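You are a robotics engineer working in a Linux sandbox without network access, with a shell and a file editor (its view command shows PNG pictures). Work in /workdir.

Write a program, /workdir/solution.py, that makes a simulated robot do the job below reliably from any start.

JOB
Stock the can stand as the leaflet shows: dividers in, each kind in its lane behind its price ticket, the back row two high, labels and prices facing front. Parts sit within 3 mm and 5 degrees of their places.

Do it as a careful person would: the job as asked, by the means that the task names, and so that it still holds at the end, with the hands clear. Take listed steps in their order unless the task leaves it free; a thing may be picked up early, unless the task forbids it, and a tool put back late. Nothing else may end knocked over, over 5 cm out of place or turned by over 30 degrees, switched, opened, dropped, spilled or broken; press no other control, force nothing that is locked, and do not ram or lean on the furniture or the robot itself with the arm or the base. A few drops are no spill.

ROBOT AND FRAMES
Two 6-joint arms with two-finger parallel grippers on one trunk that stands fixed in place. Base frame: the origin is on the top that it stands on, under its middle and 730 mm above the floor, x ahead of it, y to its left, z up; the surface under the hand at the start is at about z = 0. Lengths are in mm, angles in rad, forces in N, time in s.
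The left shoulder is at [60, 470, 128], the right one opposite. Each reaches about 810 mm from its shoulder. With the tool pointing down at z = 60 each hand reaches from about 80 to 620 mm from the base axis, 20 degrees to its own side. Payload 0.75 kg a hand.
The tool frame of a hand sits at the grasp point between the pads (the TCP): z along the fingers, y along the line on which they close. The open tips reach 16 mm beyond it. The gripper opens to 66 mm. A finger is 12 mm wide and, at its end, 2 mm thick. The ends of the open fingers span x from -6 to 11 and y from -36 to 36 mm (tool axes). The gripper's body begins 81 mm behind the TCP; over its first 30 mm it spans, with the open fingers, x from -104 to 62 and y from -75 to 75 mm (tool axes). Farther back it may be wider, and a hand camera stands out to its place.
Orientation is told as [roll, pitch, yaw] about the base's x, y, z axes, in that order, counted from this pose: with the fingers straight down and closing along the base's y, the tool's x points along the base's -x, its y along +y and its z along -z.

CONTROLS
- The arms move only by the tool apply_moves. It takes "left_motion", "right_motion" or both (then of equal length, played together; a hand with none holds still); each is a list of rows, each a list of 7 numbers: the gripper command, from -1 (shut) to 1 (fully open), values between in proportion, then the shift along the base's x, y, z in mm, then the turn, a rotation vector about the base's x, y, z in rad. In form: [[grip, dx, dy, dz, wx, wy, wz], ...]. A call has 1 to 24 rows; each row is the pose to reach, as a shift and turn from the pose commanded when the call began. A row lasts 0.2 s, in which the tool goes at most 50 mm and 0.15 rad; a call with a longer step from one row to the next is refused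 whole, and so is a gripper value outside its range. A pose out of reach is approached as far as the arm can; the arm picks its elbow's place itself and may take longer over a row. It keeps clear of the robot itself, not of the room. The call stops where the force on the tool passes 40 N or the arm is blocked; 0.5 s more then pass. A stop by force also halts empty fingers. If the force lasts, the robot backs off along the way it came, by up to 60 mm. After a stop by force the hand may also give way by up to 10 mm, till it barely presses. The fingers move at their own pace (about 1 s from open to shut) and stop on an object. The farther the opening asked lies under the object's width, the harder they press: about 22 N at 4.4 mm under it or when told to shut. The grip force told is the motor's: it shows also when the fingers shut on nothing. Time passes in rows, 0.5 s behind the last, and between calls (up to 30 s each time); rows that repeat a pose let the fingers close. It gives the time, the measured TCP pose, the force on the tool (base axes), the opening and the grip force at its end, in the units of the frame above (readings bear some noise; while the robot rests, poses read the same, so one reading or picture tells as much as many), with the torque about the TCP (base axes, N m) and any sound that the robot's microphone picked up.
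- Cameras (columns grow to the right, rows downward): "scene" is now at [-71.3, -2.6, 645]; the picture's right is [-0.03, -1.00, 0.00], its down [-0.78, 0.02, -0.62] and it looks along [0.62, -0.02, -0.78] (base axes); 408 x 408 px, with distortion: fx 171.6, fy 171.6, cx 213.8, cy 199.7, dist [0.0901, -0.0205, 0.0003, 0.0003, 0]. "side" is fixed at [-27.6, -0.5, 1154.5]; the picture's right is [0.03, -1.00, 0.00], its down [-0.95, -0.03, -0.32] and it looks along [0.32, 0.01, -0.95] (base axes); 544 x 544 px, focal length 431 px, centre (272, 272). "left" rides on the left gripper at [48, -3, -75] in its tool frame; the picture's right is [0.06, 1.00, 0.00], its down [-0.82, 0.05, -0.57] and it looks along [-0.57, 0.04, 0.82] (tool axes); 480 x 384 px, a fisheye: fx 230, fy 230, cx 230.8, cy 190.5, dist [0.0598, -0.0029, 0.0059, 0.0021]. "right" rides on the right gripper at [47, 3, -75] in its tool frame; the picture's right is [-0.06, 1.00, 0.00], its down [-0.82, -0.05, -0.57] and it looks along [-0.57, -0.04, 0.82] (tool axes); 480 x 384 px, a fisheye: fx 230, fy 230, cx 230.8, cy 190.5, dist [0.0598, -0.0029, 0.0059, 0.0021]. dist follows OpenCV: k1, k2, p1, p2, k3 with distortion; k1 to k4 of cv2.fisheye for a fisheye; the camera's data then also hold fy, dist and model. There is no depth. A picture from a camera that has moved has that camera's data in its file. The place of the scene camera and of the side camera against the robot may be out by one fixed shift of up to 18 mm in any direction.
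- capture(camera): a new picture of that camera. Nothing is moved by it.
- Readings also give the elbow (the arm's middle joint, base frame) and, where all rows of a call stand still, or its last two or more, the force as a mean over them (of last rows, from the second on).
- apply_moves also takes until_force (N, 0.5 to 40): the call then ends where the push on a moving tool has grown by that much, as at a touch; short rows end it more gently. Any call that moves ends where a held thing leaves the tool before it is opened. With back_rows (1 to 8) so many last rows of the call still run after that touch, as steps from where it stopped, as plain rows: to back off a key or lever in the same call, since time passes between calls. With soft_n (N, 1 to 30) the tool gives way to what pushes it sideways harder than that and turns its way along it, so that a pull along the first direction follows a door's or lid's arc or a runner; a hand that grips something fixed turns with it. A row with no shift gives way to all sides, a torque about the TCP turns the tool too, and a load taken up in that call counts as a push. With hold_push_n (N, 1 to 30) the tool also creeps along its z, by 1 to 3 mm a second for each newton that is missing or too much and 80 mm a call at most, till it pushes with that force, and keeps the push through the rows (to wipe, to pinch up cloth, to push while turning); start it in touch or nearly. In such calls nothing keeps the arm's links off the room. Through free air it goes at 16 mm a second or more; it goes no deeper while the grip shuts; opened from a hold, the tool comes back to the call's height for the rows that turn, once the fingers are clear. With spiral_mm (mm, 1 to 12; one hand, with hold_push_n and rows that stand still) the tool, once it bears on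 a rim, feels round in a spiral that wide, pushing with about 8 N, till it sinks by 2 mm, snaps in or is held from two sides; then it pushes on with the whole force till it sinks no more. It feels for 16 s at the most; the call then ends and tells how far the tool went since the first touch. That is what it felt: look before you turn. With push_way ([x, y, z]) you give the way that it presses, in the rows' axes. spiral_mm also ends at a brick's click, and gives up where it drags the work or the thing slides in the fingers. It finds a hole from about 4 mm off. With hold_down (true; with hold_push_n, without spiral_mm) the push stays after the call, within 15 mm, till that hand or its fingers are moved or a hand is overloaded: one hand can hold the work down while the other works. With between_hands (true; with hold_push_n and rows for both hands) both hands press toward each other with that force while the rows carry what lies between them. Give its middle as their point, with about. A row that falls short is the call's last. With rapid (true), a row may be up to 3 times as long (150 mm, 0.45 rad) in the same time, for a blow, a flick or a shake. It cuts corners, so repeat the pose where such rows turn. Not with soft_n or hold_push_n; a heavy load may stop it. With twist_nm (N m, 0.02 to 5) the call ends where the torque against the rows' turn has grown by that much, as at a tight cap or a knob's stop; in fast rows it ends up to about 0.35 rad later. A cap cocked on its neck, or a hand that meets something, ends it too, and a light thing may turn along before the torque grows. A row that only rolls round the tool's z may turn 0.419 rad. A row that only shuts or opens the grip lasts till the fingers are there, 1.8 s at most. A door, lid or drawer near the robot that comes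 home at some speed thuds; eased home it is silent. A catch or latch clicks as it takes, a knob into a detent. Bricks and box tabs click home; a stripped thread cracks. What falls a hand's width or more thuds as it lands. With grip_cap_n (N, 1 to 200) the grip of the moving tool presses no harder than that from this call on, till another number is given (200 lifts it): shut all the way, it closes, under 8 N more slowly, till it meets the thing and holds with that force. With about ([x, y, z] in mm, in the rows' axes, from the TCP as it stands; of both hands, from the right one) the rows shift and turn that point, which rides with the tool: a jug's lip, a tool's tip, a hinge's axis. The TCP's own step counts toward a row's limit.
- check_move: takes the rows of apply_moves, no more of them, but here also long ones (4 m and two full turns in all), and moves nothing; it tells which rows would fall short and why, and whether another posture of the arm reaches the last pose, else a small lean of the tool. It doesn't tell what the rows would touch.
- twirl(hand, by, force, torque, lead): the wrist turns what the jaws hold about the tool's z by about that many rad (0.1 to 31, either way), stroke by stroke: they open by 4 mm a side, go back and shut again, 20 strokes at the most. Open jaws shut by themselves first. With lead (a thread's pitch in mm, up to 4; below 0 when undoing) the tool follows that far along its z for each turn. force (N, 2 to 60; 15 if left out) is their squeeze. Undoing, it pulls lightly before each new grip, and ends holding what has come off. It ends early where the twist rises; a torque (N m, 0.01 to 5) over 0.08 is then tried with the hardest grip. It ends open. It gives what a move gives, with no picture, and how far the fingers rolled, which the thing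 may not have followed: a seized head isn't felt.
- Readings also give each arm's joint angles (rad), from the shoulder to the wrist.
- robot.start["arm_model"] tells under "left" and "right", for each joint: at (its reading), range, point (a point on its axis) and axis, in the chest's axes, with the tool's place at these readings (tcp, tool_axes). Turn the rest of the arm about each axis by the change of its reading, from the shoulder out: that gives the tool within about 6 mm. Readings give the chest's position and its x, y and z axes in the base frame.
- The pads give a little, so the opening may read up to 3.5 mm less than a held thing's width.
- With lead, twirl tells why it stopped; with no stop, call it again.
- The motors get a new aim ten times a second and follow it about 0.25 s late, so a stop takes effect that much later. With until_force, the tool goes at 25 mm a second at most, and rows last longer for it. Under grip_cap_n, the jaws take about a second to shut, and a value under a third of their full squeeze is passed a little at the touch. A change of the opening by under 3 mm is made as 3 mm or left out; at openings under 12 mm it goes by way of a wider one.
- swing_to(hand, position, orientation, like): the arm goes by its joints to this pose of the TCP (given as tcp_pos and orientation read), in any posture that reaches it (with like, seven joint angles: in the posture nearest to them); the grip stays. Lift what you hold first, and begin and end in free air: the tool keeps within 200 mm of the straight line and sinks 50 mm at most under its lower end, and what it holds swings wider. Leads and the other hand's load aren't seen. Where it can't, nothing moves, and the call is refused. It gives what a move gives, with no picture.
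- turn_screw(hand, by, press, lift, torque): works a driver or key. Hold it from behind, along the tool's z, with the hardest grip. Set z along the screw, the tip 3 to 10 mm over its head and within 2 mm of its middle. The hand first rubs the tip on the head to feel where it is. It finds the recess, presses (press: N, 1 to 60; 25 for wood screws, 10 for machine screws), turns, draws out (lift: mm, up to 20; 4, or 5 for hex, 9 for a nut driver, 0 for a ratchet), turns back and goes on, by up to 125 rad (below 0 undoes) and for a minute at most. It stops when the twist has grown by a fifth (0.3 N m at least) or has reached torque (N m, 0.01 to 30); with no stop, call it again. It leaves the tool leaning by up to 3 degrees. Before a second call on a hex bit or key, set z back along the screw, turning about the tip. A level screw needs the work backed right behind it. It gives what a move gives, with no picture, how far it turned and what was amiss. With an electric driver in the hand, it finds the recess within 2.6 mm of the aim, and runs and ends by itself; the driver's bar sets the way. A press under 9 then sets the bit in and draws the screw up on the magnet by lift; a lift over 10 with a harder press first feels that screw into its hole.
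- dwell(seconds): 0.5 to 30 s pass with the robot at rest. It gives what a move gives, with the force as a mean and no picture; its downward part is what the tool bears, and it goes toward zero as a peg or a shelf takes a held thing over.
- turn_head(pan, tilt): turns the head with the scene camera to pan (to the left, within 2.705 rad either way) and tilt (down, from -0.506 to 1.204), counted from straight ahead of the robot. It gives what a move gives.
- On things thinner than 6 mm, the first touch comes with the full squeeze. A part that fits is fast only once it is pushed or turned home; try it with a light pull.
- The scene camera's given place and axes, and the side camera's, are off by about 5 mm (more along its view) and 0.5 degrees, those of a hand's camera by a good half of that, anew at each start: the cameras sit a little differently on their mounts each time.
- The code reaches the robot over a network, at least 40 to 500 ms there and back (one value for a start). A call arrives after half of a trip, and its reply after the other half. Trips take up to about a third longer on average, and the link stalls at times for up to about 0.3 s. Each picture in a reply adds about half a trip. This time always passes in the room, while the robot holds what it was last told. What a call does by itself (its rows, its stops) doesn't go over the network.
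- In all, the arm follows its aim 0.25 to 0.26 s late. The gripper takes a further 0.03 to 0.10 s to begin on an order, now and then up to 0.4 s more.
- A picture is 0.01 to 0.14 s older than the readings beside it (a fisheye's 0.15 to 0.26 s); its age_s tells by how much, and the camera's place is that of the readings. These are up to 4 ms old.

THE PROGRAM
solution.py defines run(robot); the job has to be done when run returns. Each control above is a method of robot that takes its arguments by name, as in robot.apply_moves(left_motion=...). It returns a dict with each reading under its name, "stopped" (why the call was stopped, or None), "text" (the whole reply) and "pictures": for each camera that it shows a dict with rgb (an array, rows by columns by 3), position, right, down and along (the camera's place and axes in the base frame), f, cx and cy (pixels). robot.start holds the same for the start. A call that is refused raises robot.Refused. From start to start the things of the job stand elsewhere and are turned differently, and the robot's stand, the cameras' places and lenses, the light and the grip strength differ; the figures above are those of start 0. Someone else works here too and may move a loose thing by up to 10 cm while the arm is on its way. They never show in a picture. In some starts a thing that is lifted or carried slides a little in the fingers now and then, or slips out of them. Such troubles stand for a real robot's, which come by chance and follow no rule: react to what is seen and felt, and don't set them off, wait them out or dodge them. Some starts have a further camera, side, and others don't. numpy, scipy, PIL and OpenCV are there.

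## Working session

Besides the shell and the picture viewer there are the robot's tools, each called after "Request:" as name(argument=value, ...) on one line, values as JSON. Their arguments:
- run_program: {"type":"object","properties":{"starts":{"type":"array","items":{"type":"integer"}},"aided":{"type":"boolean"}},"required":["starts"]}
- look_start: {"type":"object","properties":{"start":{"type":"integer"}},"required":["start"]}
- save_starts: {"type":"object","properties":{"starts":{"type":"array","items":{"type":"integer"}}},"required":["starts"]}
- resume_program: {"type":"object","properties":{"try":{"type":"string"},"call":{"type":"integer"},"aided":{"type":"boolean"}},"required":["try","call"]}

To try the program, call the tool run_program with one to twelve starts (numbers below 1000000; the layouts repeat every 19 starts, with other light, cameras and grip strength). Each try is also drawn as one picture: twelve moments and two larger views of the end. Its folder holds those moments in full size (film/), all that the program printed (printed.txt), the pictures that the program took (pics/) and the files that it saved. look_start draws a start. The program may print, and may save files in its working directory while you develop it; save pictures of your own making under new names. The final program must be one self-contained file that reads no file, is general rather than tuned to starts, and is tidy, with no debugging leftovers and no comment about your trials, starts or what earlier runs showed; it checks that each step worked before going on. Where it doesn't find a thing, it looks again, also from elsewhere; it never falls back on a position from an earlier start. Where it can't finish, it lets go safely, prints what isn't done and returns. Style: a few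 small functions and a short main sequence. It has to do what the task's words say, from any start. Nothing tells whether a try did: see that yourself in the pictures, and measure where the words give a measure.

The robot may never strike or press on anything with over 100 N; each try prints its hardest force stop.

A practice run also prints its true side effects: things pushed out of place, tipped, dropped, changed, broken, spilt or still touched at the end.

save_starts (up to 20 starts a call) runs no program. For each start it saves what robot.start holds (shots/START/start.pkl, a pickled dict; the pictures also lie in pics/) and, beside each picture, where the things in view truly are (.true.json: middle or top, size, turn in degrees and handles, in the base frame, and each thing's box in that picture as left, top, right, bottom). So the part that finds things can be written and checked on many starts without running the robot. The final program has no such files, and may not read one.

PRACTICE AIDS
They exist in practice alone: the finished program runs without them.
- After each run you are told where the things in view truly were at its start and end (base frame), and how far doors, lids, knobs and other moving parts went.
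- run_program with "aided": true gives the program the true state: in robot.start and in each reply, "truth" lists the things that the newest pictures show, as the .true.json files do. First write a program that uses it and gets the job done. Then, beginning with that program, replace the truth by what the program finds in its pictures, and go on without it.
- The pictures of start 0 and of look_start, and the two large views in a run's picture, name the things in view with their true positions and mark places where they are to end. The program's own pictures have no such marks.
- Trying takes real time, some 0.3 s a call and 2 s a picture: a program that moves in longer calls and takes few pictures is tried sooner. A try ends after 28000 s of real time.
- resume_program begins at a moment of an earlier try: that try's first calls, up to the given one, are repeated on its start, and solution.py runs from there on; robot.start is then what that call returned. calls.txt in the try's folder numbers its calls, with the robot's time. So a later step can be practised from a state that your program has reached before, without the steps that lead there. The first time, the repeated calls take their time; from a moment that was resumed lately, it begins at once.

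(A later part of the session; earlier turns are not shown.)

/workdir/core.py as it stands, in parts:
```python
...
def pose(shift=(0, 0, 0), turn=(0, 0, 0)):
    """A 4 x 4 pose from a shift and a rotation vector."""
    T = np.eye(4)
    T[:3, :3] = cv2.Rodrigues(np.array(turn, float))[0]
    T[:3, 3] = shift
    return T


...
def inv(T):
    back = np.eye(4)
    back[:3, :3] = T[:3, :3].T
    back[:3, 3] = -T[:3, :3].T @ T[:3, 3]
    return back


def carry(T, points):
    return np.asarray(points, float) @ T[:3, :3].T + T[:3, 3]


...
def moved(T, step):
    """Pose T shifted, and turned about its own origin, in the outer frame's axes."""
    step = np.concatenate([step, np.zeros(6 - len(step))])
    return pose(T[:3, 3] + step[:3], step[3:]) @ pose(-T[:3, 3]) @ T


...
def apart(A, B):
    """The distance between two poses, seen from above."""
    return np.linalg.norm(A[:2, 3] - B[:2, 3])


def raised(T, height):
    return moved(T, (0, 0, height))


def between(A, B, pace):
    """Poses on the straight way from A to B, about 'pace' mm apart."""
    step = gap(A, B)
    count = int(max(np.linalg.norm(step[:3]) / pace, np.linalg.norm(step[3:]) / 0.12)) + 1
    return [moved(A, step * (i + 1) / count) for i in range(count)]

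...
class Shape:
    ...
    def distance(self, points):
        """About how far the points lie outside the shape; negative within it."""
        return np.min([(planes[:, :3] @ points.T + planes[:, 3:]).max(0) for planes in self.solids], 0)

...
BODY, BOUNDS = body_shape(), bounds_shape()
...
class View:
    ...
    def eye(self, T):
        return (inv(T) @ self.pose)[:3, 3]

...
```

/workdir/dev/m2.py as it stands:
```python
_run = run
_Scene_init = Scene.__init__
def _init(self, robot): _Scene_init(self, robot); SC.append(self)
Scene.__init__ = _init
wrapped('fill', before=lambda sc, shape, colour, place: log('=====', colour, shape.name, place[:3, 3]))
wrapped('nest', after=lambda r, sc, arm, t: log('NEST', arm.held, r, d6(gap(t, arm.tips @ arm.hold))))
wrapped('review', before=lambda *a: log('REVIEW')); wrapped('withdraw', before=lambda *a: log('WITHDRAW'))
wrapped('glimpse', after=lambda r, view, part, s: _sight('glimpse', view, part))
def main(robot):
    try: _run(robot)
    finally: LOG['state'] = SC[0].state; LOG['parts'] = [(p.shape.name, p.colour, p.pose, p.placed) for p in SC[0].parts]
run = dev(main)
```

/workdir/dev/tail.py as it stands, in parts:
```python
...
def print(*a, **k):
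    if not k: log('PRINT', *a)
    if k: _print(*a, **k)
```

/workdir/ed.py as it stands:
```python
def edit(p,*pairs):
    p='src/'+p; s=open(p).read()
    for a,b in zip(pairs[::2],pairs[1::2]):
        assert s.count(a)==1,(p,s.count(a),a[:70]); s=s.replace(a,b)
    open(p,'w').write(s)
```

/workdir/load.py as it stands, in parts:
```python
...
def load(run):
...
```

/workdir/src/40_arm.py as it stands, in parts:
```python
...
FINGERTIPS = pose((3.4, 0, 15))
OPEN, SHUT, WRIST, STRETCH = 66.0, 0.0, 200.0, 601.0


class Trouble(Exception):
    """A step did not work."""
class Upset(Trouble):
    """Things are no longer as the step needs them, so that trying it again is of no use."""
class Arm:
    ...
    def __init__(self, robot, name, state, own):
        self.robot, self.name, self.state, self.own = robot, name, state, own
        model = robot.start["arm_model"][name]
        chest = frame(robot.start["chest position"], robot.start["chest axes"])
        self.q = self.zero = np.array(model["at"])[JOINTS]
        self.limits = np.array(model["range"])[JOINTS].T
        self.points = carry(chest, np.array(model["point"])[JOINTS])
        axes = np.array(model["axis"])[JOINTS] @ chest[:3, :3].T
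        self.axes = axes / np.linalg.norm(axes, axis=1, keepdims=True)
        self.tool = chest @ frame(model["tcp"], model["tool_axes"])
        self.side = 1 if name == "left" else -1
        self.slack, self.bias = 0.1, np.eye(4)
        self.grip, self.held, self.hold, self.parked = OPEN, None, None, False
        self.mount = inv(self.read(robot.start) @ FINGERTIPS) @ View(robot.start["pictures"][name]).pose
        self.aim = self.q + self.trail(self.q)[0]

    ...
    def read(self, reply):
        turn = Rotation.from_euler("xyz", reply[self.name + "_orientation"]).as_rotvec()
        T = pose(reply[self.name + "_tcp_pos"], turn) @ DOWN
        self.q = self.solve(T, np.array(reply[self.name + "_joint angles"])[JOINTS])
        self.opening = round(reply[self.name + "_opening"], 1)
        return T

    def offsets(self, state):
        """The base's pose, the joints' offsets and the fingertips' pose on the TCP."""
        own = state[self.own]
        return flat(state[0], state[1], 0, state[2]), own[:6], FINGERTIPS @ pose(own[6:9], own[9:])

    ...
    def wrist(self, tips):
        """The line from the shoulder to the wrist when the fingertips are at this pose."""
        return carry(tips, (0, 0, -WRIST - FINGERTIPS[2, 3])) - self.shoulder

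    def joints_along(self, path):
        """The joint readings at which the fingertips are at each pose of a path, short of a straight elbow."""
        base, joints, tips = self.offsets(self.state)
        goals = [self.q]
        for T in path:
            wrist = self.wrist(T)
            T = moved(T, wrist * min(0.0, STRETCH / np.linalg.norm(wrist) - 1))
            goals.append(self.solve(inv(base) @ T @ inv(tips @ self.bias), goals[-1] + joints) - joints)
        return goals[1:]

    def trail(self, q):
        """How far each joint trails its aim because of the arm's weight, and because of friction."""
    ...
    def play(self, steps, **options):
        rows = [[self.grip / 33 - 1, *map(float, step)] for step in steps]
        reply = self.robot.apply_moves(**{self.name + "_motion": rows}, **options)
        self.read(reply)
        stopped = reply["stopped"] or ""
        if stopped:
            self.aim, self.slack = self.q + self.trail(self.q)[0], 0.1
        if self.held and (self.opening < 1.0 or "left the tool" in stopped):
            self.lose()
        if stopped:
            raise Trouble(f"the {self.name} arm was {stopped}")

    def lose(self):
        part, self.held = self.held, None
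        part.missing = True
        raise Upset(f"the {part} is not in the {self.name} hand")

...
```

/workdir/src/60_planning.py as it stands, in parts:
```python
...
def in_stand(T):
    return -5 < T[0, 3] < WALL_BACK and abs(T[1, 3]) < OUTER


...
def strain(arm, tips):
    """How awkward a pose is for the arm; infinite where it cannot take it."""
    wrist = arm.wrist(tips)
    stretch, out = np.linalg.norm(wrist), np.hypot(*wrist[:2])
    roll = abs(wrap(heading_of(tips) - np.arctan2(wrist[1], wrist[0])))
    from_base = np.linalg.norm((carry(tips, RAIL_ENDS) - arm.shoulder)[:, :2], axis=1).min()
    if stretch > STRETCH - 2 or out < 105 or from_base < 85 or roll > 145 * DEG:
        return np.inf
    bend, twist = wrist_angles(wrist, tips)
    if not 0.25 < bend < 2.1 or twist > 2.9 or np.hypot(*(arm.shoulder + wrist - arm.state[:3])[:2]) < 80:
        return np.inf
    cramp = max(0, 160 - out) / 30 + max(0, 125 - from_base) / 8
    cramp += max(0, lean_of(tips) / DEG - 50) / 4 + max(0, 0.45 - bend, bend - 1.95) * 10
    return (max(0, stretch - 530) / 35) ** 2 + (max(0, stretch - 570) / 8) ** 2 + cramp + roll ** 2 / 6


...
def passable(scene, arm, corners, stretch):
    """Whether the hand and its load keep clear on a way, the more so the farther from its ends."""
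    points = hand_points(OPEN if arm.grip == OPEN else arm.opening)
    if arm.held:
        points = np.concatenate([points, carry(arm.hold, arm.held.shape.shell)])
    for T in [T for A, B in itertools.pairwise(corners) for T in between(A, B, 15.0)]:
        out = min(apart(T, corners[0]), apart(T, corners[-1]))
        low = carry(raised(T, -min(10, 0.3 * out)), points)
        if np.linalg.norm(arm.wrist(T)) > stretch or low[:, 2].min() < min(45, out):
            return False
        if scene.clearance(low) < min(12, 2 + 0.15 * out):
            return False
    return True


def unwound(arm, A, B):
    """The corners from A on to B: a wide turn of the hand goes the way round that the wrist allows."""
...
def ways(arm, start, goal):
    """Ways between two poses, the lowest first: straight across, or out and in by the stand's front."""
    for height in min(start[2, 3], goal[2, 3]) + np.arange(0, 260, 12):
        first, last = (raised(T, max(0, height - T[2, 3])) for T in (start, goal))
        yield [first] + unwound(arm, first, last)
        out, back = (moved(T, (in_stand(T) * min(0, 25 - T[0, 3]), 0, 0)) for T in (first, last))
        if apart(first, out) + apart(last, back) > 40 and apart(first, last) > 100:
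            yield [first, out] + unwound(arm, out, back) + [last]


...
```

```bash
cd /workdir && cat > t85.py <<'E'
from load import *
rows=[r for r in pickle.load(open('post.pkl','rb')) if r[0][0] and np.hypot(*carry(r[4],(0,0,-215))[:2])<200]
bad=np.array([r[3] for r in rows])
z=np.arange(0,600,8.)
for x0,sl in (0,0),(0,-.05),(0,-.1),(0,-.13),(-15,0),(-30,0),(15,-.13):
    P=np.c_[x0+sl*z,0*z,z]
    d=np.array([BODY.distance(carry(inv(r[4]),P)).min() for r in rows])
    w=np.array([np.linalg.norm(P-carry(r[4],(0,0,-215)),axis=1).min() for r in rows])
    print(x0,sl,'bad',np.percentile(d[bad],[0,10,50,90,100]),'ok',np.percentile(d[~bad],[0,1,2,5,10]))
P=np.c_[0*z,0*z,z]; last=None
for r in rows:
    d=BODY.distance(carry(inv(r[4]),P)); w=np.hypot(*carry(r[4],(0,0,-215))[:2])
    if r[3] or d.min()<50:
        k=(r[0],r[3],round(d.min()/8))
        if k!=last: print(r[0],r[1],r[2][0],'BAD' if r[3] else '   ','body %.0f at'%d.min(),carry(inv(r[4]),P[d.argmin()]).round(),'z',P[d.argmin()][2],'wrist %.0f'%w)
        last=k
E
python3 t85.py
```

```text
0 0 bad [-16.6 -14.6   2.8  29.6  35.2] ok [-16.6  -7.   -0.1  18.3  28.3]
0 -0.05 bad [-16.6 -14.2   8.3  33.6  37.2] ok [-16.7  -0.8   3.1  21.6  29.3]
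0 -0.1 bad [-16.7 -14.1  13.3  37.7  39.3] ok [-15.1   2.7   6.7  22.7  31.1]
0 -0.13 bad [-16.9 -11.4  16.9  39.9  41.1] ok [-16.8   4.6  10.3  23.6  31.6]
-15 0 bad [-16.3 -14.   13.2  41.3  45.2] ok [-16.9   1.4   6.4  22.5  31.1]
-30 0 bad [-13.4  -4.1  23.   51.   54.9] ok [-14.2   9.   15.5  27.2  34.4]
15 -0.13 bad [-15.9 -14.3   5.5  28.5  29.4] ok [-15.7  -2.8   2.4  17.8  27.5]
026_start3 559 l     body 48 at [ 107.  -92. -176.] z 312.0 wrist 121
026_start4 1408 r     body 31 at [  91.   -5. -158.] z 200.0 wrist 50
026_start6 747 l     body 49 at [ 108. -115. -172.] z 272.0 wrist 155
026_start7 630 l     body 46 at [ 105. -113. -170.] z 264.0 wrist 150
026_start7 633 r     body 28 at [  83.  103. -145.] z 200.0 wrist 112
027_start10 21 l     body 39 at [  98.  -93. -162.] z 352.0 wrist 131
027_start12 414 r     body 35 at [  43.  110. -161.] z 232.0 wrist 107
027_start12 416 r     body 47 at [ 106.  109. -171.] z 200.0 wrist 128
027_start16 634 r     body 35 at [  95.   -0. -161.] z 208.0 wrist 60
028_start19 111 r BAD body -5 at [ -98.  -48. -125.] z 120.0 wrist 83
028_start19 115 r     body -0 at [-102.  -58. -130.] z 112.0 wrist 92
028_start19 116 r BAD body -3 at [-102.  -58. -127.] z 112.0 wrist 93
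028_start19 117 r     body -1 at [-103.  -64. -129.] z 168.0 wrist 99
028_start19 118 r     body -5 at [-102.  -57. -123.] z 120.0 wrist 92
028_start19 120 r BAD body -4 at [-102.  -57. -126.] z 112.0 wrist 93
028_start19 121 r BAD body -3 at [-102.  -56. -127.] z 112.0 wrist 92
028_start19 122 r BAD body -6 at [-101.  -55. -124.] z 112.0 wrist 92
028_start19 124 r     body -5 at [-102.  -53. -121.] z 168.0 wrist 95
028_start19 127 r BAD body -5 at [-102.  -53. -120.] z 112.0 wrist 93
028_start19 130 r     body -6 at [ -97.  -52. -124.] z 120.0 wrist 92
028_start19 134 r BAD body -6 at [-101.  -51. -118.] z 112.0 wrist 94
028_start19 137 r     body -6 at [-101.  -48. -119.] z 120.0 wrist 93
028_start19 187 r BAD body 9 at [-116.  -32. -134.] z 160.0 wrist 99
028_start19 189 r     body 20 at [-127.  -26. -149.] z 272.0 wrist 116
028_start19 233 r     body 31 at [ 70. 106. -68.] z 80.0 wrist 138
028_start19 283 r     body 21 at [ 56.  96. -77.] z 80.0 wrist 119
028_start19 286 r     body 19 at [ 56.  94. -77.] z 80.0 wrist 116
028_start19 287 r     body 21 at [ 53.  96. -77.] z 80.0 wrist 118
028_start19 288 r BAD body 20 at [ 52.  95. -80.] z 64.0 wrist 118
028_start19 289 r     body 23 at [ 62.  98. -75.] z 48.0 wrist 119
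028_start19 290 r BAD body 22 at [ 61.  97. -74.] z 48.0 wrist 119
028_start19 291 r BAD body 19 at [ 50.  94. -81.] z 64.0 wrist 118
028_start19 292 r     body 18 at [ 50.  93. -81.] z 64.0 wrist 117
028_start19 336 r     body 23 at [ 52.  98. -77.] z 80.0 wrist 118
028_start19 339 r BAD body 23 at [ 53.  98. -75.] z 64.0 wrist 118
028_start19 340 r     body 26 at [ -32.  101. -154.] z 176.0 wrist 121
028_start19 341 r BAD body 26 at [ -34.  101. -153.] z 176.0 wrist 121
028_start19 342 r     body 24 at [ 48.  99. -73.] z 64.0 wrist 121
028_start19 391 r BAD body 22 at [ 53.  97. -77.] z 64.0 wrist 118
028_start19 394 r     body 22 at [ 48.  97. -74.] z 64.0 wrist 121
028_start19 423 l     body 47 at [  93. -122. -176.] z 256.0 wrist 145
028_start19 439 l     body 38 at [-123.  113. -167.] z 112.0 wrist 118
028_start19 499 r     body 50 at [ 105.   82. -180.] z 112.0 wrist 95
028_start19 566 r     body 22 at [-52. -97. -79.] z 96.0 wrist 108
028_start19 569 r BAD body 24 at [-53. -99. -77.] z 72.0 wrist 108
028_start19 571 r     body 28 at [  13. -103. -157.] z 168.0 wrist 112
028_start19 572 r BAD body 26 at [ -53. -101.  -72.] z 64.0 wrist 111
028_start19 573 r     body 26 at [ -53. -101.  -72.] z 64.0 wrist 111
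028_start19 619 r     body 33 at [ -61. -108.  -66.] z 88.0 wrist 119
028_start19 622 r     body 36 at [  14. -111. -164.] z 208.0 wrist 119
028_start19 623 r     body 36 at [  16. -111. -166.] z 208.0 wrist 118
028_start19 630 r BAD body -14 at [ -93.  -49. -116.] z 168.0 wrist 73
028_start19 648 r     body 25 at [  84.   14. -155.] z 256.0 wrist 90
028_start19 651 r     body 17 at [  77.   37. -145.] z 232.0 wrist 100
028_start19 663 r     body 44 at [ 104.   40. -173.] z 312.0 wrist 117
028_start19 673 r     body 8 at [ 55.  83. -88.] z 168.0 wrist 130
028_start19 678 r     body -0 at [ 59.  74. -97.] z 160.0 wrist 115
028_start19 688 r     body 33 at [  86.   74. -163.] z 184.0 wrist 108
028_start19 760 r     body 36 at [ -59. -111.  -66.] z 80.0 wrist 122
028_start19 764 r     body 35 at [ -63. -110.  -64.] z 32.0 wrist 122
028_start19 769 r BAD body -14 at [ -92.  -49. -116.] z 168.0 wrist 74
028_start19 787 r     body 22 at [  82.  -10. -145.] z 240.0 wrist 79
028_start19 790 r     body 19 at [  79.   -9. -149.] z 224.0 wrist 75
028_start19 810 r     body 4 at [   8.   79. -132.] z 200.0 wrist 104
028_start19 812 r     body 2 at [  18.   77. -130.] z 176.0 wrist 99
028_start19 820 r     body 14 at [ 67.  89. -94.] z 136.0 wrist 120
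028_start19 824 r     body -5 at [  45.   70. -102.] z 192.0 wrist 108
028_start19 831 r BAD body 10 at [-117.  -17. -135.] z 224.0 wrist 107
028_start19 834 r     body 12 at [-119.  -11. -141.] z 216.0 wrist 110
028_start19 843 r     body 10 at [-117.  -15. -135.] z 224.0 wrist 109
028_start19 846 r BAD body 14 at [-121.   -8. -143.] z 216.0 wrist 113
028_start19 852 r     body 19 at [-126.  -11. -143.] z 208.0 wrist 117
028_start19 864 r     body 47 at [-154.  -39.  -54.] z 144.0 wrist 199
028_start19 905 r     body 39 at [ -66. -114.  -60.] z 72.0 wrist 155
028_start19 953 r     body 35 at [ -65. -110.  -66.] z 88.0 wrist 145
028_start19 972 r     body 26 at [ -59. -101.  -72.] z 88.0 wrist 143
028_start19 975 r BAD body -12 at [ -73.  -63. -114.] z 176.0 wrist 101
028_start19 978 r     body -16 at [ -75.  -59. -114.] z 160.0 wrist 99
028_start19 980 r BAD body -15 at [ -75.  -60. -115.] z 160.0 wrist 98
028_start19 1019 r     body 20 at [ 79. -93. -86.] z 152.0 wrist 128
028_start19 1020 r     body 21 at [ 79. -96. -88.] z 152.0 wrist 128
028_start19 1025 r     body 15 at [  74.   77. -141.] z 200.0 wrist 92
028_start19 1030 r     body 21 at [  80.   75. -151.] z 184.0 wrist 92
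028_start19 1031 r     body 49 at [106. 124. -55.] z 200.0 wrist 166
028_start19 1274 l BAD body -16 at [  25.  -38. -112.] z 184.0 wrist 38
028_start19 1276 l     body -17 at [  26.  -38. -113.] z 184.0 wrist 38
028_start19 1277 l BAD body -14 at [  22.  -36. -116.] z 192.0 wrist 38
028_start19 1280 l     body -17 at [  16.  -39. -113.] z 200.0 wrist 46
028_start19 1281 l     body 41 at [ -22. -116. -170.] z 376.0 wrist 116
028_start19 1325 l     body -14 at [  12.  -42. -110.] z 192.0 wrist 58
028_start19 1329 l BAD body -15 at [   8.  -40. -115.] z 200.0 wrist 54
028_start19 1331 l     body -15 at [   2.  -59. -111.] z 208.0 wrist 68
028_start19 1376 l     body -7 at [ -18.  -67. -123.] z 232.0 wrist 86
028_start19 1380 l BAD body -7 at [ -21.  -68. -121.] z 232.0 wrist 87
028_start19 1382 l     body -7 at [ -27.  -67. -123.] z 240.0 wrist 90
028_start19 1427 l BAD body -6 at [ -36.  -69. -121.] z 240.0 wrist 102
028_start19 1429 l     body -7 at [ -35.  -68. -121.] z 240.0 wrist 102
028_start20 336 r     body 49 at [-154.   74. -179.] z 56.0 wrist 101
028_start22 87 l     body 50 at [110. -56. -40.] z 152.0 wrist 126
028_start22 89 l     body 21 at [ 76.  96. -82.] z 176.0 wrist 107
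028_start22 95 r     body 45 at [ 105.  -41. -171.] z 280.0 wrist 111
028_start22 97 r     body 24 at [  40.   99. -150.] z 248.0 wrist 101
028_start22 108 r     body 31 at [ 90. 106. -98.] z 96.0 wrist 113
028_start22 293 r     body 28 at [-134.   36.  -68.] z 216.0 wrist 188
028_start22 294 r     body 31 at [-138.   35.  -72.] z 184.0 wrist 189
028_start22 345 l     body 46 at [  40. -121. -174.] z 264.0 wrist 123
028_start22 352 r     body 37 at [  74. -112. -165.] z 272.0 wrist 132
028_start22 372 l BAD body 28 at [-135.   21. -155.] z 104.0 wrist 85
028_start22 377 l     body 31 at [-137.   25. -161.] z 104.0 wrist 90
028_start22 381 l BAD body 30 at [-137.   26. -158.] z 104.0 wrist 89
028_start22 384 l     body 30 at [-137.   27. -159.] z 104.0 wrist 90
028_start22 388 l BAD body 29 at [-136.   27. -157.] z 104.0 wrist 88
028_start22 389 l     body 29 at [-136.   26. -159.] z 104.0 wrist 89
028_start22 390 l BAD body 29 at [-136.   26. -159.] z 104.0 wrist 89
028_start22 392 l     body 30 at [-137.   29. -155.] z 128.0 wrist 87
028_start22 395 l BAD body 29 at [-136.   24. -158.] z 104.0 wrist 87
028_start22 396 l     body 30 at [-137.   23. -159.] z 104.0 wrist 90
028_start22 397 l BAD body 30 at [-137.   23. -160.] z 104.0 wrist 89
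028_start22 399 l     body 30 at [-137.   24. -156.] z 128.0 wrist 87
028_start22 402 l BAD body 29 at [-136.   24. -157.] z 104.0 wrist 87
028_start22 403 l     body 30 at [-137.   23. -159.] z 104.0 wrist 89
028_start22 404 l BAD body 30 at [-137.   23. -159.] z 104.0 wrist 89
028_start22 406 l     body 30 at [-137.   24. -158.] z 128.0 wrist 87
028_start22 484 r     body 46 at [-153.   98.  -51.] z 168.0 wrist 198
028_start22 535 r     body 42 at [ 102.   22. -170.] z 248.0 wrist 88
028_start22 548 r     body 34 at [  88.  109. -145.] z 128.0 wrist 112
028_start22 726 l     body 48 at [  37. -123. -173.] z 264.0 wrist 124
028_start22 733 r     body 40 at [  72. -115. -166.] z 272.0 wrist 134
028_start22 816 r     body 29 at [-132. -104. -112.] z 32.0 wrist 107
028_start22 818 r     body 27 at [-128. -102. -116.] z 24.0 wrist 106
028_start22 819 r     body 29 at [-133. -104. -114.] z 16.0 wrist 106
028_start22 873 l     body 44 at [  22. -119. -173.] z 240.0 wrist 118
028_start22 875 l     body 44 at [  92. -119. -174.] z 192.0 wrist 130
028_start22 878 l     body 43 at [  92. -118. -172.] z 152.0 wrist 128
028_start23 106 r     body 13 at [-111.   88. -142.] z 72.0 wrist 91
028_start23 115 r     body 12 at [-119.   85. -142.] z 96.0 wrist 92
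028_start23 116 r     body 12 at [-118.   86. -142.] z 168.0 wrist 91
028_start23 277 l     body 42 at [ 101.  -76. -172.] z 256.0 wrist 117
028_start23 279 l     body 36 at [  95.  105. -165.] z 248.0 wrist 131
028_start23 288 r     body 40 at [  99.   77. -165.] z 240.0 wrist 111
028_start23 427 r     body 46 at [ 105.   82. -176.] z 256.0 wrist 124
028_start23 661 l     body 36 at [  94.  105. -166.] z 248.0 wrist 131
028_start23 670 r     body 40 at [  99.   77. -167.] z 240.0 wrist 111
028_start23 752 l     body 29 at [-134.  104. -132.] z 56.0 wrist 114
028_start25 283 l     body 39 at [  98.  108. -166.] z 256.0 wrist 138
028_start25 290 r     body 32 at [  91. -107. -157.] z 240.0 wrist 129
028_start25 292 r     body 44 at [ 102.   76. -174.] z 256.0 wrist 117
028_start25 302 r     body 32 at [-137.   61. -162.] z 128.0 wrist 89
028_start25 659 l     body 40 at [  99.  110. -168.] z 256.0 wrist 140
028_start25 666 r     body 33 at [  91. -108. -157.] z 240.0 wrist 129
028_start25 668 r     body 45 at [ 104.   77. -170.] z 248.0 wrist 118
028_start26 337 l     body 46 at [ 105.  -79. -175.] z 256.0 wrist 122
028_start26 339 l     body 39 at [  98.  106. -165.] z 248.0 wrist 136
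028_start26 358 r     body 34 at [-141.   73. -160.] z 88.0 wrist 76
028_start26 549 r     body 49 at [-153. -124. -141.] z 80.0 wrist 139
028_start26 619 r     body 39 at [-126.  114. -169.] z 64.0 wrist 113
028_start26 726 l     body 47 at [ 106.  -80. -176.] z 256.0 wrist 123
028_start26 728 l     body 38 at [  97.  107. -165.] z 248.0 wrist 136
028_start28 172 r     body 47 at [-154.   82. -177.] z 64.0 wrist 117
028_start28 291 r     body 32 at [-136.  107. -150.] z 96.0 wrist 118
028_start28 487 r     body 36 at [-139.   50. -166.] z 72.0 wrist 98
028_start28 488 r     body 35 at [-140.   48. -165.] z 72.0 wrist 97
028_start28 543 r BAD body 35 at [-142.   49. -159.] z 56.0 wrist 91
028_start28 545 r     body 35 at [-142.   49. -160.] z 56.0 wrist 91
028_start28 549 r BAD body 34 at [-141.   49. -161.] z 56.0 wrist 91
028_start28 550 r     body 34 at [-141.   49. -161.] z 56.0 wrist 91
028_start28 668 l     body 50 at [  83. -125. -174.] z 256.0 wrist 142
028_start32 84 l     body 46 at [ 105.   16. -176.] z 256.0 wrist 95
028_start32 88 r     body 43 at [ 103.   17. -171.] z 248.0 wrist 86
028_start32 173 r     body 22 at [-129.  -57. -150.] z 80.0 wrist 77
028_start32 278 l     body 44 at [  35. -119. -170.] z 264.0 wrist 121
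028_start32 305 l     body 45 at [ -32.  120. -173.] z 152.0 wrist 120
028_start32 307 l     body 43 at [ -38.  118. -167.] z 128.0 wrist 118
028_start32 412 l     body 23 at [ -69.   98. -152.] z 136.0 wrist 99
028_start32 416 l     body 28 at [ -65.  103. -156.] z 96.0 wrist 104
028_start32 421 l     body -0 at [-104.   48. -130.] z 168.0 wrist 74
028_start32 424 l BAD body 3 at [-108.   48. -133.] z 152.0 wrist 74
028_start32 426 l BAD body 6 at [-113.   42. -131.] z 144.0 wrist 72
028_start32 428 l     body 9 at [-116.   35. -138.] z 152.0 wrist 74
028_start32 435 l BAD body 12 at [-119.  -36. -136.] z 112.0 wrist 70
028_start32 437 l     body 10 at [-117.  -46. -138.] z 120.0 wrist 83
028_start32 444 l     body 25 at [ -74.  100. -150.] z 112.0 wrist 100
028_start32 506 l     body -2 at [-105.   51. -125.] z 160.0 wrist 74
028_start32 509 l BAD body 2 at [-109.   47. -129.] z 144.0 wrist 74
028_start32 511 l BAD body 7 at [-114.   42. -132.] z 144.0 wrist 74
028_start32 513 l     body 11 at [-115.   35. -141.] z 152.0 wrist 76
028_start32 577 r     body 19 at [  78.  -90. -144.] z 216.0 wrist 96
028_start32 629 l     body 47 at [ 105.   18. -177.] z 256.0 wrist 95
028_start32 717 r     body 19 at [-117.   94. -146.] z 80.0 wrist 90
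028_start32 719 r     body 21 at [-113.   96. -147.] z 72.0 wrist 92
028_start32 822 l     body 44 at [  61. -119.  -60.] z 152.0 wrist 121
```

```bash
cd /workdir && grep -h "TEXT" runs/02[5678]_*/dev.txt | sed -E 's/^\[[0-9]+ [0-9]+s\] //; s/[0-9]+(\.[0-9]+)?/N/g; s/left|right/H/g' | sort | uniq -c | sort -rn | cut -c1-260 | head -30; grep -l "out of reach" runs/02[567]_*/dev.txt; cat t9.py | head -40; cat t9_after.txt | head -24 | cut -c1-220
```

```text
    106 TEXT ["H hand out of reach, approached as far as the arm can: row N (row N: the arm would meet the robot's body; short by N mm and N rad)"]
     59 TEXT ['H hand out of reach, approached as far as the arm can: row N (row N: joint N at its end (N is at the shoulder); short by N mm and N rad)']
     12 TEXT ['stopped in row N (H hand): the held thing H the tool; the commanded pose is now the measured one']
      5 TEXT ["H hand out of reach, approached as far as the arm can: row N (row N: the arm would meet the robot's body; short by N mm and N rad)", 'stops so far: N, the hardest at N N']
      2 TEXT ['stops so far: N, the hardest at N N', 'stopped in row N (H hand): the force on the tool passed its limit at N N (the readings are from after the stop); the commanded pose is now the measured one']
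      2 TEXT ["H hand out of reach, approached as far as the arm can: row N (row N: the arm would meet the robot's body; short by N mm and N rad)", 'the H wrist leant on something, up to N N']
runs/026_start3/dev.txt
# offline dry run of the planner on all layouts
from load import *
import types,time,sys
LAY=pickle.load(open('layouts.pkl','rb'))
def mk(s):
    base,P=LAY[s]; st=pickle.load(open(f'shots/{s}/start.pkl','rb')); sc=Scene(types.SimpleNamespace(start=st)); sc.state[:2]=base[:2,3]
    sc.parts=[Part(SH[n],k,T) for n,k,T in P]
    def get(k): return [p for p in sc.parts if p.shape is CAN and p.colour==k]
    b,r,y,g=map(get,('blue','red','yellow','green'))
    def add(k,a,b_,c,yaw): sc.parts.append(Part(CAN,k,flat(*(a.pose+b_.pose-c.pose)[:3,3],yaw)))
    b.sort(key=lambda p:p.pose[0,3]); r.sort(key=lambda p:-p.pose[1,3]); y.sort(key=lambda p:p.pose[0,3]); g.sort(key=lambda p:p.pose[0,3])
    add('red',b[0],r[1],r[0],yaw_of(r[1].pose)+.3); add('yellow',y[0],y[1],g[1],yaw_of(y[0].pose)-.3); add('green',g[0],y[1],g[1],yaw_of(g[0].pose)+.3)
    return sc
if __name__=='__main__':
  for s in map(int,sys.argv[1:]) if len(sys.argv)>1 else LAY:
    sc=mk(s); out=[]; t=time.time()
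    for shape,colour,place in layout():
        ch=None; o=colour[0]+shape.name[0]
        for i in range(4):
            parts=[p for p in sc.parts if (p.shape,p.colour,p.placed)==(shape,colour,False)]
            try: part,arm,grasp,target=plan(sc,[ch] if ch else parts,[place])
            except Trouble: o+=' FAIL'; part=ch or parts[0]; part.pose=place; break
            o+=':%s%.0f/%.0f'%(arm.name[0].upper(),heading_of(grasp)/DEG,np.degrees(np.arccos(-grasp[2,2])))+'/%.0f'%np.linalg.norm(arm.wrist(target@grasp)); part.pose=target; ch=part
            if target is place: break
        part.placed=True; out.append(o)
    print(s,'%.0fs'%(time.time()-t),*out)
0 5s wd:L0/30/555:R0/30/461 wd:L0/30/555 wd:L0/20/517 bt:R90/20/546 yt:R90/10/520 rt:R90/0/495 gt:R90/0/439 yc:R45/35/510 rc:L-75/35/549 gc:R45/10/506 bc:L-45/20/496 yc:R15/28/513 rc:L-75/28/519 gc:R60/20/406 bc:L-60/20/
1 5s wd:L0/30/548:R0/30/471 wd:L0/30/548 wd:L0/20/510 bt:R90/20/556 yt:R90/10/530 rt:R90/0/505 gt:R90/0/449 yc:R60/35/518 rc:L-75/35/543 gc:R45/10/514 bc:L-45/10/528 yc:R15/28/523 rc:L-60/20/538 gc:R60/20/414 bc:L-60/20/
3 8s wd:L0/30/541:R0/20/450 wd:L0/30/541 wd:L0/20/496 bt:R90/10/553 yt:R90/0/525 rt:R90/0/464 gt:R90/0/406 yc:R15/28/527 rc:L-90/35/536 gc:R60/0/501 bc:L-45/10/504 yc:R15/10/530 rc:L-60/20/528 gc:R60/20/369 bc:L60/20/520
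4 12s wd:L0/40/543:R0/30/416 wd:L0/40/543:R0/30/470 wd:L0/40/543 bt:R90/10/529 yt:R90/0/504 rt:R90/0/449 gt:R90/0/399 yc:R15/28/513 rc:L-60/10/493:R45/10/517 gc:R60/0/513 bc:L-45/28/523 yc:R15/10/511 rc:L-60/10/493:R60/2
5 8s wd:L0/30/546:R0/20/428 wd:L0/30/546:R0/20/481 wd:L0/40/530 bt:R90/10/520 yt:R90/0/494 rt:R90/0/438 gt:R90/0/385 yc:R30/20/516 rc:L-60/10/482:R60/10/503 gc:R60/0/495 bc:L-45/28/504 yc:R15/10/501 rc:L-75/35/541 gc:R60
6 12s wd:L0/40/542:R0/30/420 wd:L0/40/542:R0/30/473 wd:L0/40/542 bt:R90/10/533 yt:R90/0/508 rt:R90/0/453 gt:R90/0/402 yc:R15/28/516 rc:L-60/10/492:R45/10/520 gc:R60/0/516 bc:L-30/28/529 yc:R15/10/514 rc:L-60/10/492:R60/2
7 12s wd:L0/30/552:R0/30/420 wd:L0/40/535:R0/30/474 wd:L0/40/535 bt:R90/10/534 yt:R90/0/509 rt:R90/0/453 gt:R90/0/402 yc:R15/28/517 rc:L-60/10/485:R45/10/519 gc:R60/0/514 bc:L-45/28/515 yc:R15/10/515 rc:L-60/10/485:R60/2
8 7s wd:L0/40/546:R0/30/468 wd:L0/40/546 wd:L0/20/525 bt:R90/20/552 yt:R90/10/527 rt:R90/0/502 gt:R90/0/447 yc:R45/35/517 rc:L-45/0/471:R60/28/496 gc:R45/10/515 bc:L-45/20/507 yc:R15/28/518 rc:L-75/35/503 gc:R60/20/414 b
9 8s wd:L0/30/502:R0/40/426 wd:L0/40/547 wd:L0/20/522 bt:R90/10/565 yt:R90/0/538 rt:R90/10/448 gt:R90/0/424 yc:R60/28/519 rc:L-75/35/552 gc:R45/10/491 bc:L-60/20/500 yc:R15/28/498 rc:L-75/35/500 gc:R60/20/391 bc:L-60/20/
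10 11s wd:R0/40/357 wd:R0/50/391 wd:R0/50/450 bt:R90/0/522 yt:R90/0/466 rt:R90/0/414 gt:R90/0/368 yc:R15/20/504 rc:L-75/20/500:R60/0/525 gc:R60/0/490 bc:L-45/35/535 yc:R0/0/504 rc:L-60/20/501:R60/20/386 gc:R60/20/349 bc:
11 5s wd:L0/30/553:R0/20/477 wd:L0/40/537 wd:L0/20/513 bt:R90/20/541 yt:R90/0/548 rt:R90/0/489 gt:R90/0/433 yc:R45/28/529 rc:L-75/35/545 gc:R45/10/499 bc:L-45/10/529 yc:R15/28/509 rc:L-60/20/542 gc:R60/20/399 bc:L-60/20/
12 5s wd:R0/50/421 wd:L0/30/555 wd:L0/20/516 bt:R90/20/543 yt:R90/0/550 rt:R90/0/492 gt:R90/0/436 yc:R45/28/531 rc:L-75/35/548 gc:R45/10/502 bc:L-45/10/532 yc:R15/28/510 rc:L-75/28/518 gc:R60/20/402 bc:L-60/20/435 yc:R45
13 8s wd:L0/30/552:R0/20/454 wd:L0/30/552 wd:L0/20/509 bt:R90/10/555 yt:R90/0/528 rt:R90/0/468 gt:R90/0/410 yc:R60/28/504 rc:L-90/35/551 gc:R60/0/509 bc:L-45/10/518 yc:R15/20/509 rc:L-60/20/539 gc:R60/20/375 bc:L-30/10/4
14 10s wd:L0/30/520:R0/40/429 wd:L0/50/549 wd:L0/30/520 bt:R90/20/534 yt:R90/0/541 rt:R90/0/484 gt:R90/0/430 yc:R45/28/526 rc:L-60/0/488:R60/20/510 gc:R45/10/501 bc:L-45/20/518 yc:R15/28/499 rc:L-75/35/518 gc:R60/20/399 
15 10s wd:L0/30/516:R0/40/421 wd:L0/40/560 wd:L0/20/535 bt:R90/10/559 yt:R90/0/533 rt:R90/0/476 gt:R90/0/421 yc:R15/28/539 rc:L-60/0/485:R60/20/500 gc:R45/10/491 bc:L-45/20/512 yc:R60/20/491 rc:L-75/28/538 gc:R60/20/390 
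16 12s wd:L0/40/542:R0/20/430 wd:L0/40/542:R0/20/482 wd:L0/40/542 bt:R90/10/519 yt:R90/0/494 rt:R90/0/438 gt:R90/0/387 yc:R15/28/502 rc:L-60/10/493:R60/10/506 gc:R60/0/500 bc:L-45/28/518 yc:R15/10/501 rc:L-60/10/493:R60/
17 5s wd:L0/40/545:R0/30/463 wd:L0/40/545 wd:L0/20/524 bt:R90/20/548 yt:R90/10/523 rt:R90/0/497 gt:R90/0/443 yc:R45/35/513 rc:L-75/35/557 gc:R45/10/510 bc:L-45/20/504 yc:R15/28/514 rc:L-75/35/502 gc:R60/20/410 bc:L-30/20
18 10s wd:L0/30/500:R0/40/429 wd:L0/40/545 wd:L0/20/520 bt:R90/20/534 yt:R90/0/542 rt:R90/0/483 gt:R90/0/427 yc:R15/28/546 rc:L-75/35/551 gc:R45/10/494 bc:L-45/20/497 yc:R60/20/498 rc:L-60/0/470:R60/20/444 gc:R60/20/394 
```

```bash
cd /workdir && grep -c "at its end" runs/02[5678]_*/dev.txt | grep -v ":0"; grep -h -A1 "at its end" runs/028_*/dev.txt | sed -E 's/ +/ /g' | cut -c1-190 | awk 'NR%14<3' | head -24; grep "leant" runs/028_*/dev.txt | cut -c1-300; grep -iE "side effect|pushed|lean" runs/028_start19/printed.txt | head; python3 -c "
import pickle,numpy as np
st=pickle.load(open('shots/0/start.pkl','rb')); print(np.array(st['arm_model']['left']['range']).round(2))"; cat t82.py
```

```text
runs/028_start19/dev.txt:59
[644 1464s] TEXT ['right hand out of reach, approached as far as the arm can: row 20 (row 20: joint 6 at its end (1 is at the shoulder); short by 7.0 mm and 0.122 rad)']
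[645 1466s] glide right [-156.9 -25.7 116.9] miss [-83.6 -81.7 54. -86.7 -26.5 98.7] op 52.0 F [4.0, -6.1, -2.9]
[658 1502s] TEXT ['right hand out of reach, approached as far as the arm can: row 4 (row 4: joint 5 at its end (1 is at the shoulder); short by 30.0 mm and 0.07 rad)']
[659 1503s] glide right [-71.3 82.1 60.9] miss [-317.4 -347. 201.2 38.2 13.1 -114.1] op 52.0 F [1.0, -0.8, -7.0]
--
--
[683 1577s] TEXT ['right hand out of reach, approached as far as the arm can: row 13 (row 13: joint 5 at its end (1 is at the shoulder); short by 13.0 mm and 0.017 rad)']
[683 1577s] glide right [-175.1 -44.5 161.8] miss [ 1.8 -154.2 115.6 11.9 -5.9 -43.9] op 52.0 F [1.5, -3.7, -5.2]
[696 1608s] glide right [-159.3 -165.8 323.3] miss [ -1.2 -3.9 -11.9 0.5 -0.5 -1.5] op 52.0 F [1.3, -4.1, -5.9]
--
[783 1830s] TEXT ['right hand out of reach, approached as far as the arm can: row 20 (row 20: joint 6 at its end (1 is at the shoulder); short by 6.0 mm and 0.105 rad)']
--
[819 1942s] TEXT ['right hand out of reach, approached as far as the arm can: row 1 (row 1: joint 5 at its end (1 is at the shoulder); short by 35.0 mm and 0.122 rad)']
[820 1947s] glide right [-75.5 79.7 59.5] miss [ -99. -137.2 91.3 7.3 -16. -28.2] op 52.0 F [-0.3, 1.1, -0.1]
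[856 2055s] glide right [-189.7 -61. 49.5] miss [ -92.4 -66.6 53.7 71.6 45.3 -104.2] op 52.0 F [1.2, -4.2, -1.0]
--
[858 2059s] TEXT ['right hand out of reach, approached as far as the arm can: row 13 (row 13: joint 6 at its end (1 is at the shoulder); short by 3.0 mm and 0.052 rad)']
[874 2113s] TEXT ['right hand out of reach, approached as far as the arm can: row 10 (row 10: joint 6 at its end (1 is at the shoulder); short by 7.0 mm and 0.14 rad)']
[875 2118s] glide right [-190.1 -61.1 35.1] miss [-70.8 -74.2 24.7 60.3 55.3 -67.6] op 52.0 F [0.6, -2.0, 0.0]
[876 2121s] TEXT ['right hand out of reach, approached as far as the arm can: row 13 (row 13: joint 6 at its end (1 is at the shoulder); short by 5.0 mm and 0.087 rad)']
[996 2438s] TEXT ['right hand out of reach, approached as far as the arm can: row 12 (row 12: joint 6 at its end (1 is at the shoulder); short by 5.0 mm and 0.017 rad)']
[996 2438s] glide right [-71.8 81.4 46.7] miss [-215.8 -237.4 107. 32. 23.8 -76.9] op 52.4 F [0.2, 1.1, 1.8]
--
--
runs/028_start19/dev.txt:[1329 3244s] TEXT ["left hand out of reach, approached as far as the arm can: row 16 (row 16: the arm would meet the robot's body; short by 3.0 mm and 0.0 rad)", 'the left wrist leant on something, up to 13 N']
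runs/028_start19/dev.txt:[1330 3247s] TEXT ["left hand out of reach, approached as far as the arm can: row 11 (row 11: the arm would meet the robot's body; short by 11.0 mm and 0.017 rad)", 'the left wrist leant on something, up to 16 N']
[[-3.05  3.05]
 [-1.82  1.22]
 [ 0.    0.  ]
 [ 0.03  3.11]
 [-3.05  3.05]
 [-1.83  2.2 ]
 [-3.05  3.05]]
# dry run: can fallen cans be righted?
from t9 import *
rng=np.random.default_rng(1)
for s in 0,7,13:
    sc=mk(s); p=next(p for p in sc.parts if p.shape is CAN); n=0
    while n<7:
        T=flat(rng.uniform(-150,180),rng.uniform(-400,400),0,rng.uniform(-np.pi,np.pi))@ON_ITS_SIDE; P=carry(T,CAN.shell)
        if STAND.distance(P).min()<1 or in_stand(T@pose(CAN.middle)) or any(q.shape.distance(carry(inv(q.pose),P)).min()<10 for q in sc.parts if q is not p): continue
        n+=1; p.pose=T; o=f'{s} {carry(T,CAN.middle)[:2]} ax {T[:2,2]*100}'; t=time.time()
        for i in range(3):
            try: _,arm,g,target=plan(sc,[p],table_places(sc,p,range(0,360,30)))
            except Trouble: o+=' FAIL'; break
            o+=' | %s tilt %.0f wrist %s -> %s'%(arm.name,np.degrees(np.arccos(-g[2,2])),*[np.array(wrist_angles(arm.wrist(X@g),X@g)) for X in (p.pose,target)]); p.pose=target
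            if not toppled(target): break
        print(o,'%.0fs'%(time.time()-t))
```

```bash
cd /workdir && cp -r src src_bak_028 && python3 - <<'E'
from ed import edit
edit('40_arm.py','''        stopped = reply["stopped"] or ""
        if stopped:
            self.aim, self.slack = self.q + self.trail(self.q)[0], 0.1
        if self.held and (self.opening < 1.0 or "left the tool" in stopped):
            self.lose()
        if stopped:
            raise Trouble(f"the {self.name} arm was {stopped}")
''','''        stopped, short = reply["stopped"] or "", "out of reach" in reply["text"]
        if stopped or short:
            self.aim, self.slack = self.q + self.trail(self.q)[0], 0.1
        if self.held and (self.opening < 1.0 or "left the tool" in stopped):
            self.lose()
        if short:
            self.berth += 10 * ("robot's body" in reply["text"])
            raise Upset(f"the {self.name} hand fell short of where it was sent")
        if stopped:
            raise Trouble(f"the {self.name} arm was {stopped}")
''','''        self.slack, self.bias = 0.1, np.eye(4)
''','''        self.slack, self.bias, self.berth = 0.1, np.eye(4), 30.0
''','''    def joints_along(self, path):''','''    def off_mast(self, tips):
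        """How far the gripper's body stays from the mast of the robot's head when the fingertips are at this pose."""
        return BODY.distance(carry(inv(tips) @ self.offsets(self.state)[0], MAST)).min()

    def joints_along(self, path):''','''OPEN, SHUT, WRIST, STRETCH = 66.0, 0.0, 200.0, 601.0
''','''OPEN, SHUT, WRIST, STRETCH = 66.0, 0.0, 200.0, 601.0
MAST = np.linspace((0, 0, 0), (-50, 0, 500), 40)
''')
edit('60_planning.py','''    if not 0.25 < bend < 2.1 or twist > 2.9 or np.hypot(*(arm.shoulder + wrist - arm.state[:3])[:2]) < 80:
        return np.inf
    cramp = max(0, 160 - out) / 30 + max(0, 125 - from_base) / 8
''','''    spare = arm.off_mast(tips) - arm.berth
    if not 0.25 < bend < 2.1 or twist > 2.9 or spare < 0:
        return np.inf
    cramp = max(0, 160 - out) / 30 + max(0, 125 - from_base) / 8 + max(0, 20 - spare) / 4
''','''    for T in [T for A, B in itertools.pairwise(corners) for T in between(A, B, 15.0)]:
        out = min(apart(T, corners[0]), apart(T, corners[-1]))
        low = carry(raised(T, -min(10, 0.3 * out)), points)
        if np.linalg.norm(arm.wrist(T)) > stretch or low[:, 2].min() < min(45, out):
''','''    berth = min(arm.berth, arm.off_mast(corners[0]), arm.off_mast(corners[-1])) - 5
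    for T in [T for A, B in itertools.pairwise(corners) for T in between(A, B, 15.0)]:
        out = min(apart(T, corners[0]), apart(T, corners[-1]))
        low = carry(raised(T, -min(10, 0.3 * out)), points)
        if np.linalg.norm(arm.wrist(T)) > stretch or low[:, 2].min() < min(45, out) or arm.off_mast(T) < berth:
''','''    """Ways between two poses, the lowest first: straight across, or out and in by the stand's front."""
''','''    """Ways between two poses, the lowest first: straight across, out and in by the stand's front, or wide of the mast."""
''','''        out, back = (moved(T, (in_stand(T) * min(0, 25 - T[0, 3]), 0, 0)) for T in (first, last))
        if apart(first, out) + apart(last, back) > 40 and apart(first, last) > 100:
            yield [first, out] + unwound(arm, out, back) + [last]
''','''        for shift in lambda T: in_stand(T) * min(0, 25 - T[0, 3]), lambda T: max(0, -T[0, 3]):
            out, back = (moved(T, (shift(T), 0, 0)) for T in (first, last))
            if apart(first, out) + apart(last, back) > 40 and apart(first, last) > 100:
                yield [first, out] + unwound(arm, out, back) + [last]
''')
E
./build.sh dev/m2.py && python3 t9.py > t9_new.txt; python3 - <<'E'
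a=open('/workdir/t9_after.txt').read().split('\n'); b=open('/workdir/t9_new.txt').read().split('\n')
for x,y in zip(a,b):
    x,y=x.split(),y.split()
    d=[(i,p,q) for i,(p,q) in enumerate(zip(x,y)) if i>1 and p!=q]
    if x: print(x[0],y[1],d)
E
python3 t82.py
```

```text
0 8s []
1 7s []
3 12s [(18, 'rc:L-45/0/455:R60/28/487', 'rc:L-45/0/455:R45/28/487')]
4 18s []
5 11s []
6 17s []
7 18s []
8 11s []
9 11s []
10 17s []
11 8s []
12 7s []
13 12s []
14 15s []
15 15s []
16 18s []
17 7s []
18 15s []
0 [-140.9  202.8] ax [97.1 23.7] | left tilt 42 wrist [1.4 2.2] -> [1.3 1. ] 2s
0 [-41.2 230.7] ax [ 32.8 -94.5] | left tilt 58 wrist [1.5 0.1] -> [0.6 2.5] 2s
0 [  -0.3 -292.8] ax [ 82.  -57.2] | right tilt 90 wrist [0.9 1.2] -> [1.  0.9] | right tilt 50 wrist [1.6 0.6] -> [0.5 2.3] 5s
0 [ -82.9 -190.1] ax [ -0.2 100. ] | right tilt 50 wrist [1.6 0.3] -> [0.5 2.3] 2s
0 [-57.5 -11.8] ax [-99.3  12.1] | right tilt 42 wrist [1.2 2.1] -> [1.7 0.6] 2s
0 [ -58.6 -271.5] ax [-98.2  18.8] | right tilt 42 wrist [1.  2.5] -> [1.7 0.6] 2s
0 [  20.3 -307.3] ax [71.4 70. ] FAIL 4s
7 [-136.9   22.9] ax [ 96.8 -25.3] | right tilt 50 wrist [1.3 2.2] -> [1.7 0.6] 2s
7 [-129.4  113.1] ax [-60.1  79.9] | left tilt 42 wrist [0.4 2.2] -> [1.2 1.2] 2s
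7 [-101.2  255.7] ax [40.7 91.3] | right tilt 130 wrist [0.5 0.5] -> [0.8 1.9] | right tilt 50 wrist [1.7 0.6] -> [0.5 2.2] 5s
7 [ 109.7 -246.7] ax [-32.3  94.6] | right tilt 90 wrist [1.  1.6] -> [1.1 0.4] | right tilt 42 wrist [0.5 2.2] -> [1.6 0.6] 6s
7 [134.2 301.2] ax [ 98.4 -17.6] FAIL 4s
7 [-79.  111.5] ax [-33.9  94.1] | left tilt 50 wrist [0.3 1.3] -> [1.1 1.4] 2s
7 [ 168.  -279.6] ax [ 99.4 -11.2] | right tilt 58 wrist [1.8 0.3] -> [0.6 2.6] 2s
13 [-141.9  138.8] ax [-87.4  48.7] | left tilt 50 wrist [0.8 1.1] -> [0.8 1.7] 2s
13 [122.9 308.4] ax [53.4 84.6] | left tilt 90 wrist [1.3 1.6] -> [1.2 0.5] | right tilt 50 wrist [0.7 1.6] -> [0.8 0.9] 6s
13 [-95.7 -99.9] ax [ 40.7 -91.3] | right tilt 50 wrist [0.6 2. ] -> [0.8 0.9] 1s
13 [-148.1 -190. ] ax [ 88.  -47.5] | right tilt 50 wrist [1.  2.4] -> [0.8 0.9] 2s
13 [-115.   106.5] ax [ 73.1 -68.3] | right tilt 50 wrist [0.9 1.7] -> [0.8 0.9] 2s
13 [ 178.7 -205.4] ax [  4.3 -99.9] FAIL 4s
13 [-125.8 -193.8] ax [-8.2 99.7] | right tilt 50 wrist [1.5 0.2] -> [0.4 2.4] 2s
```

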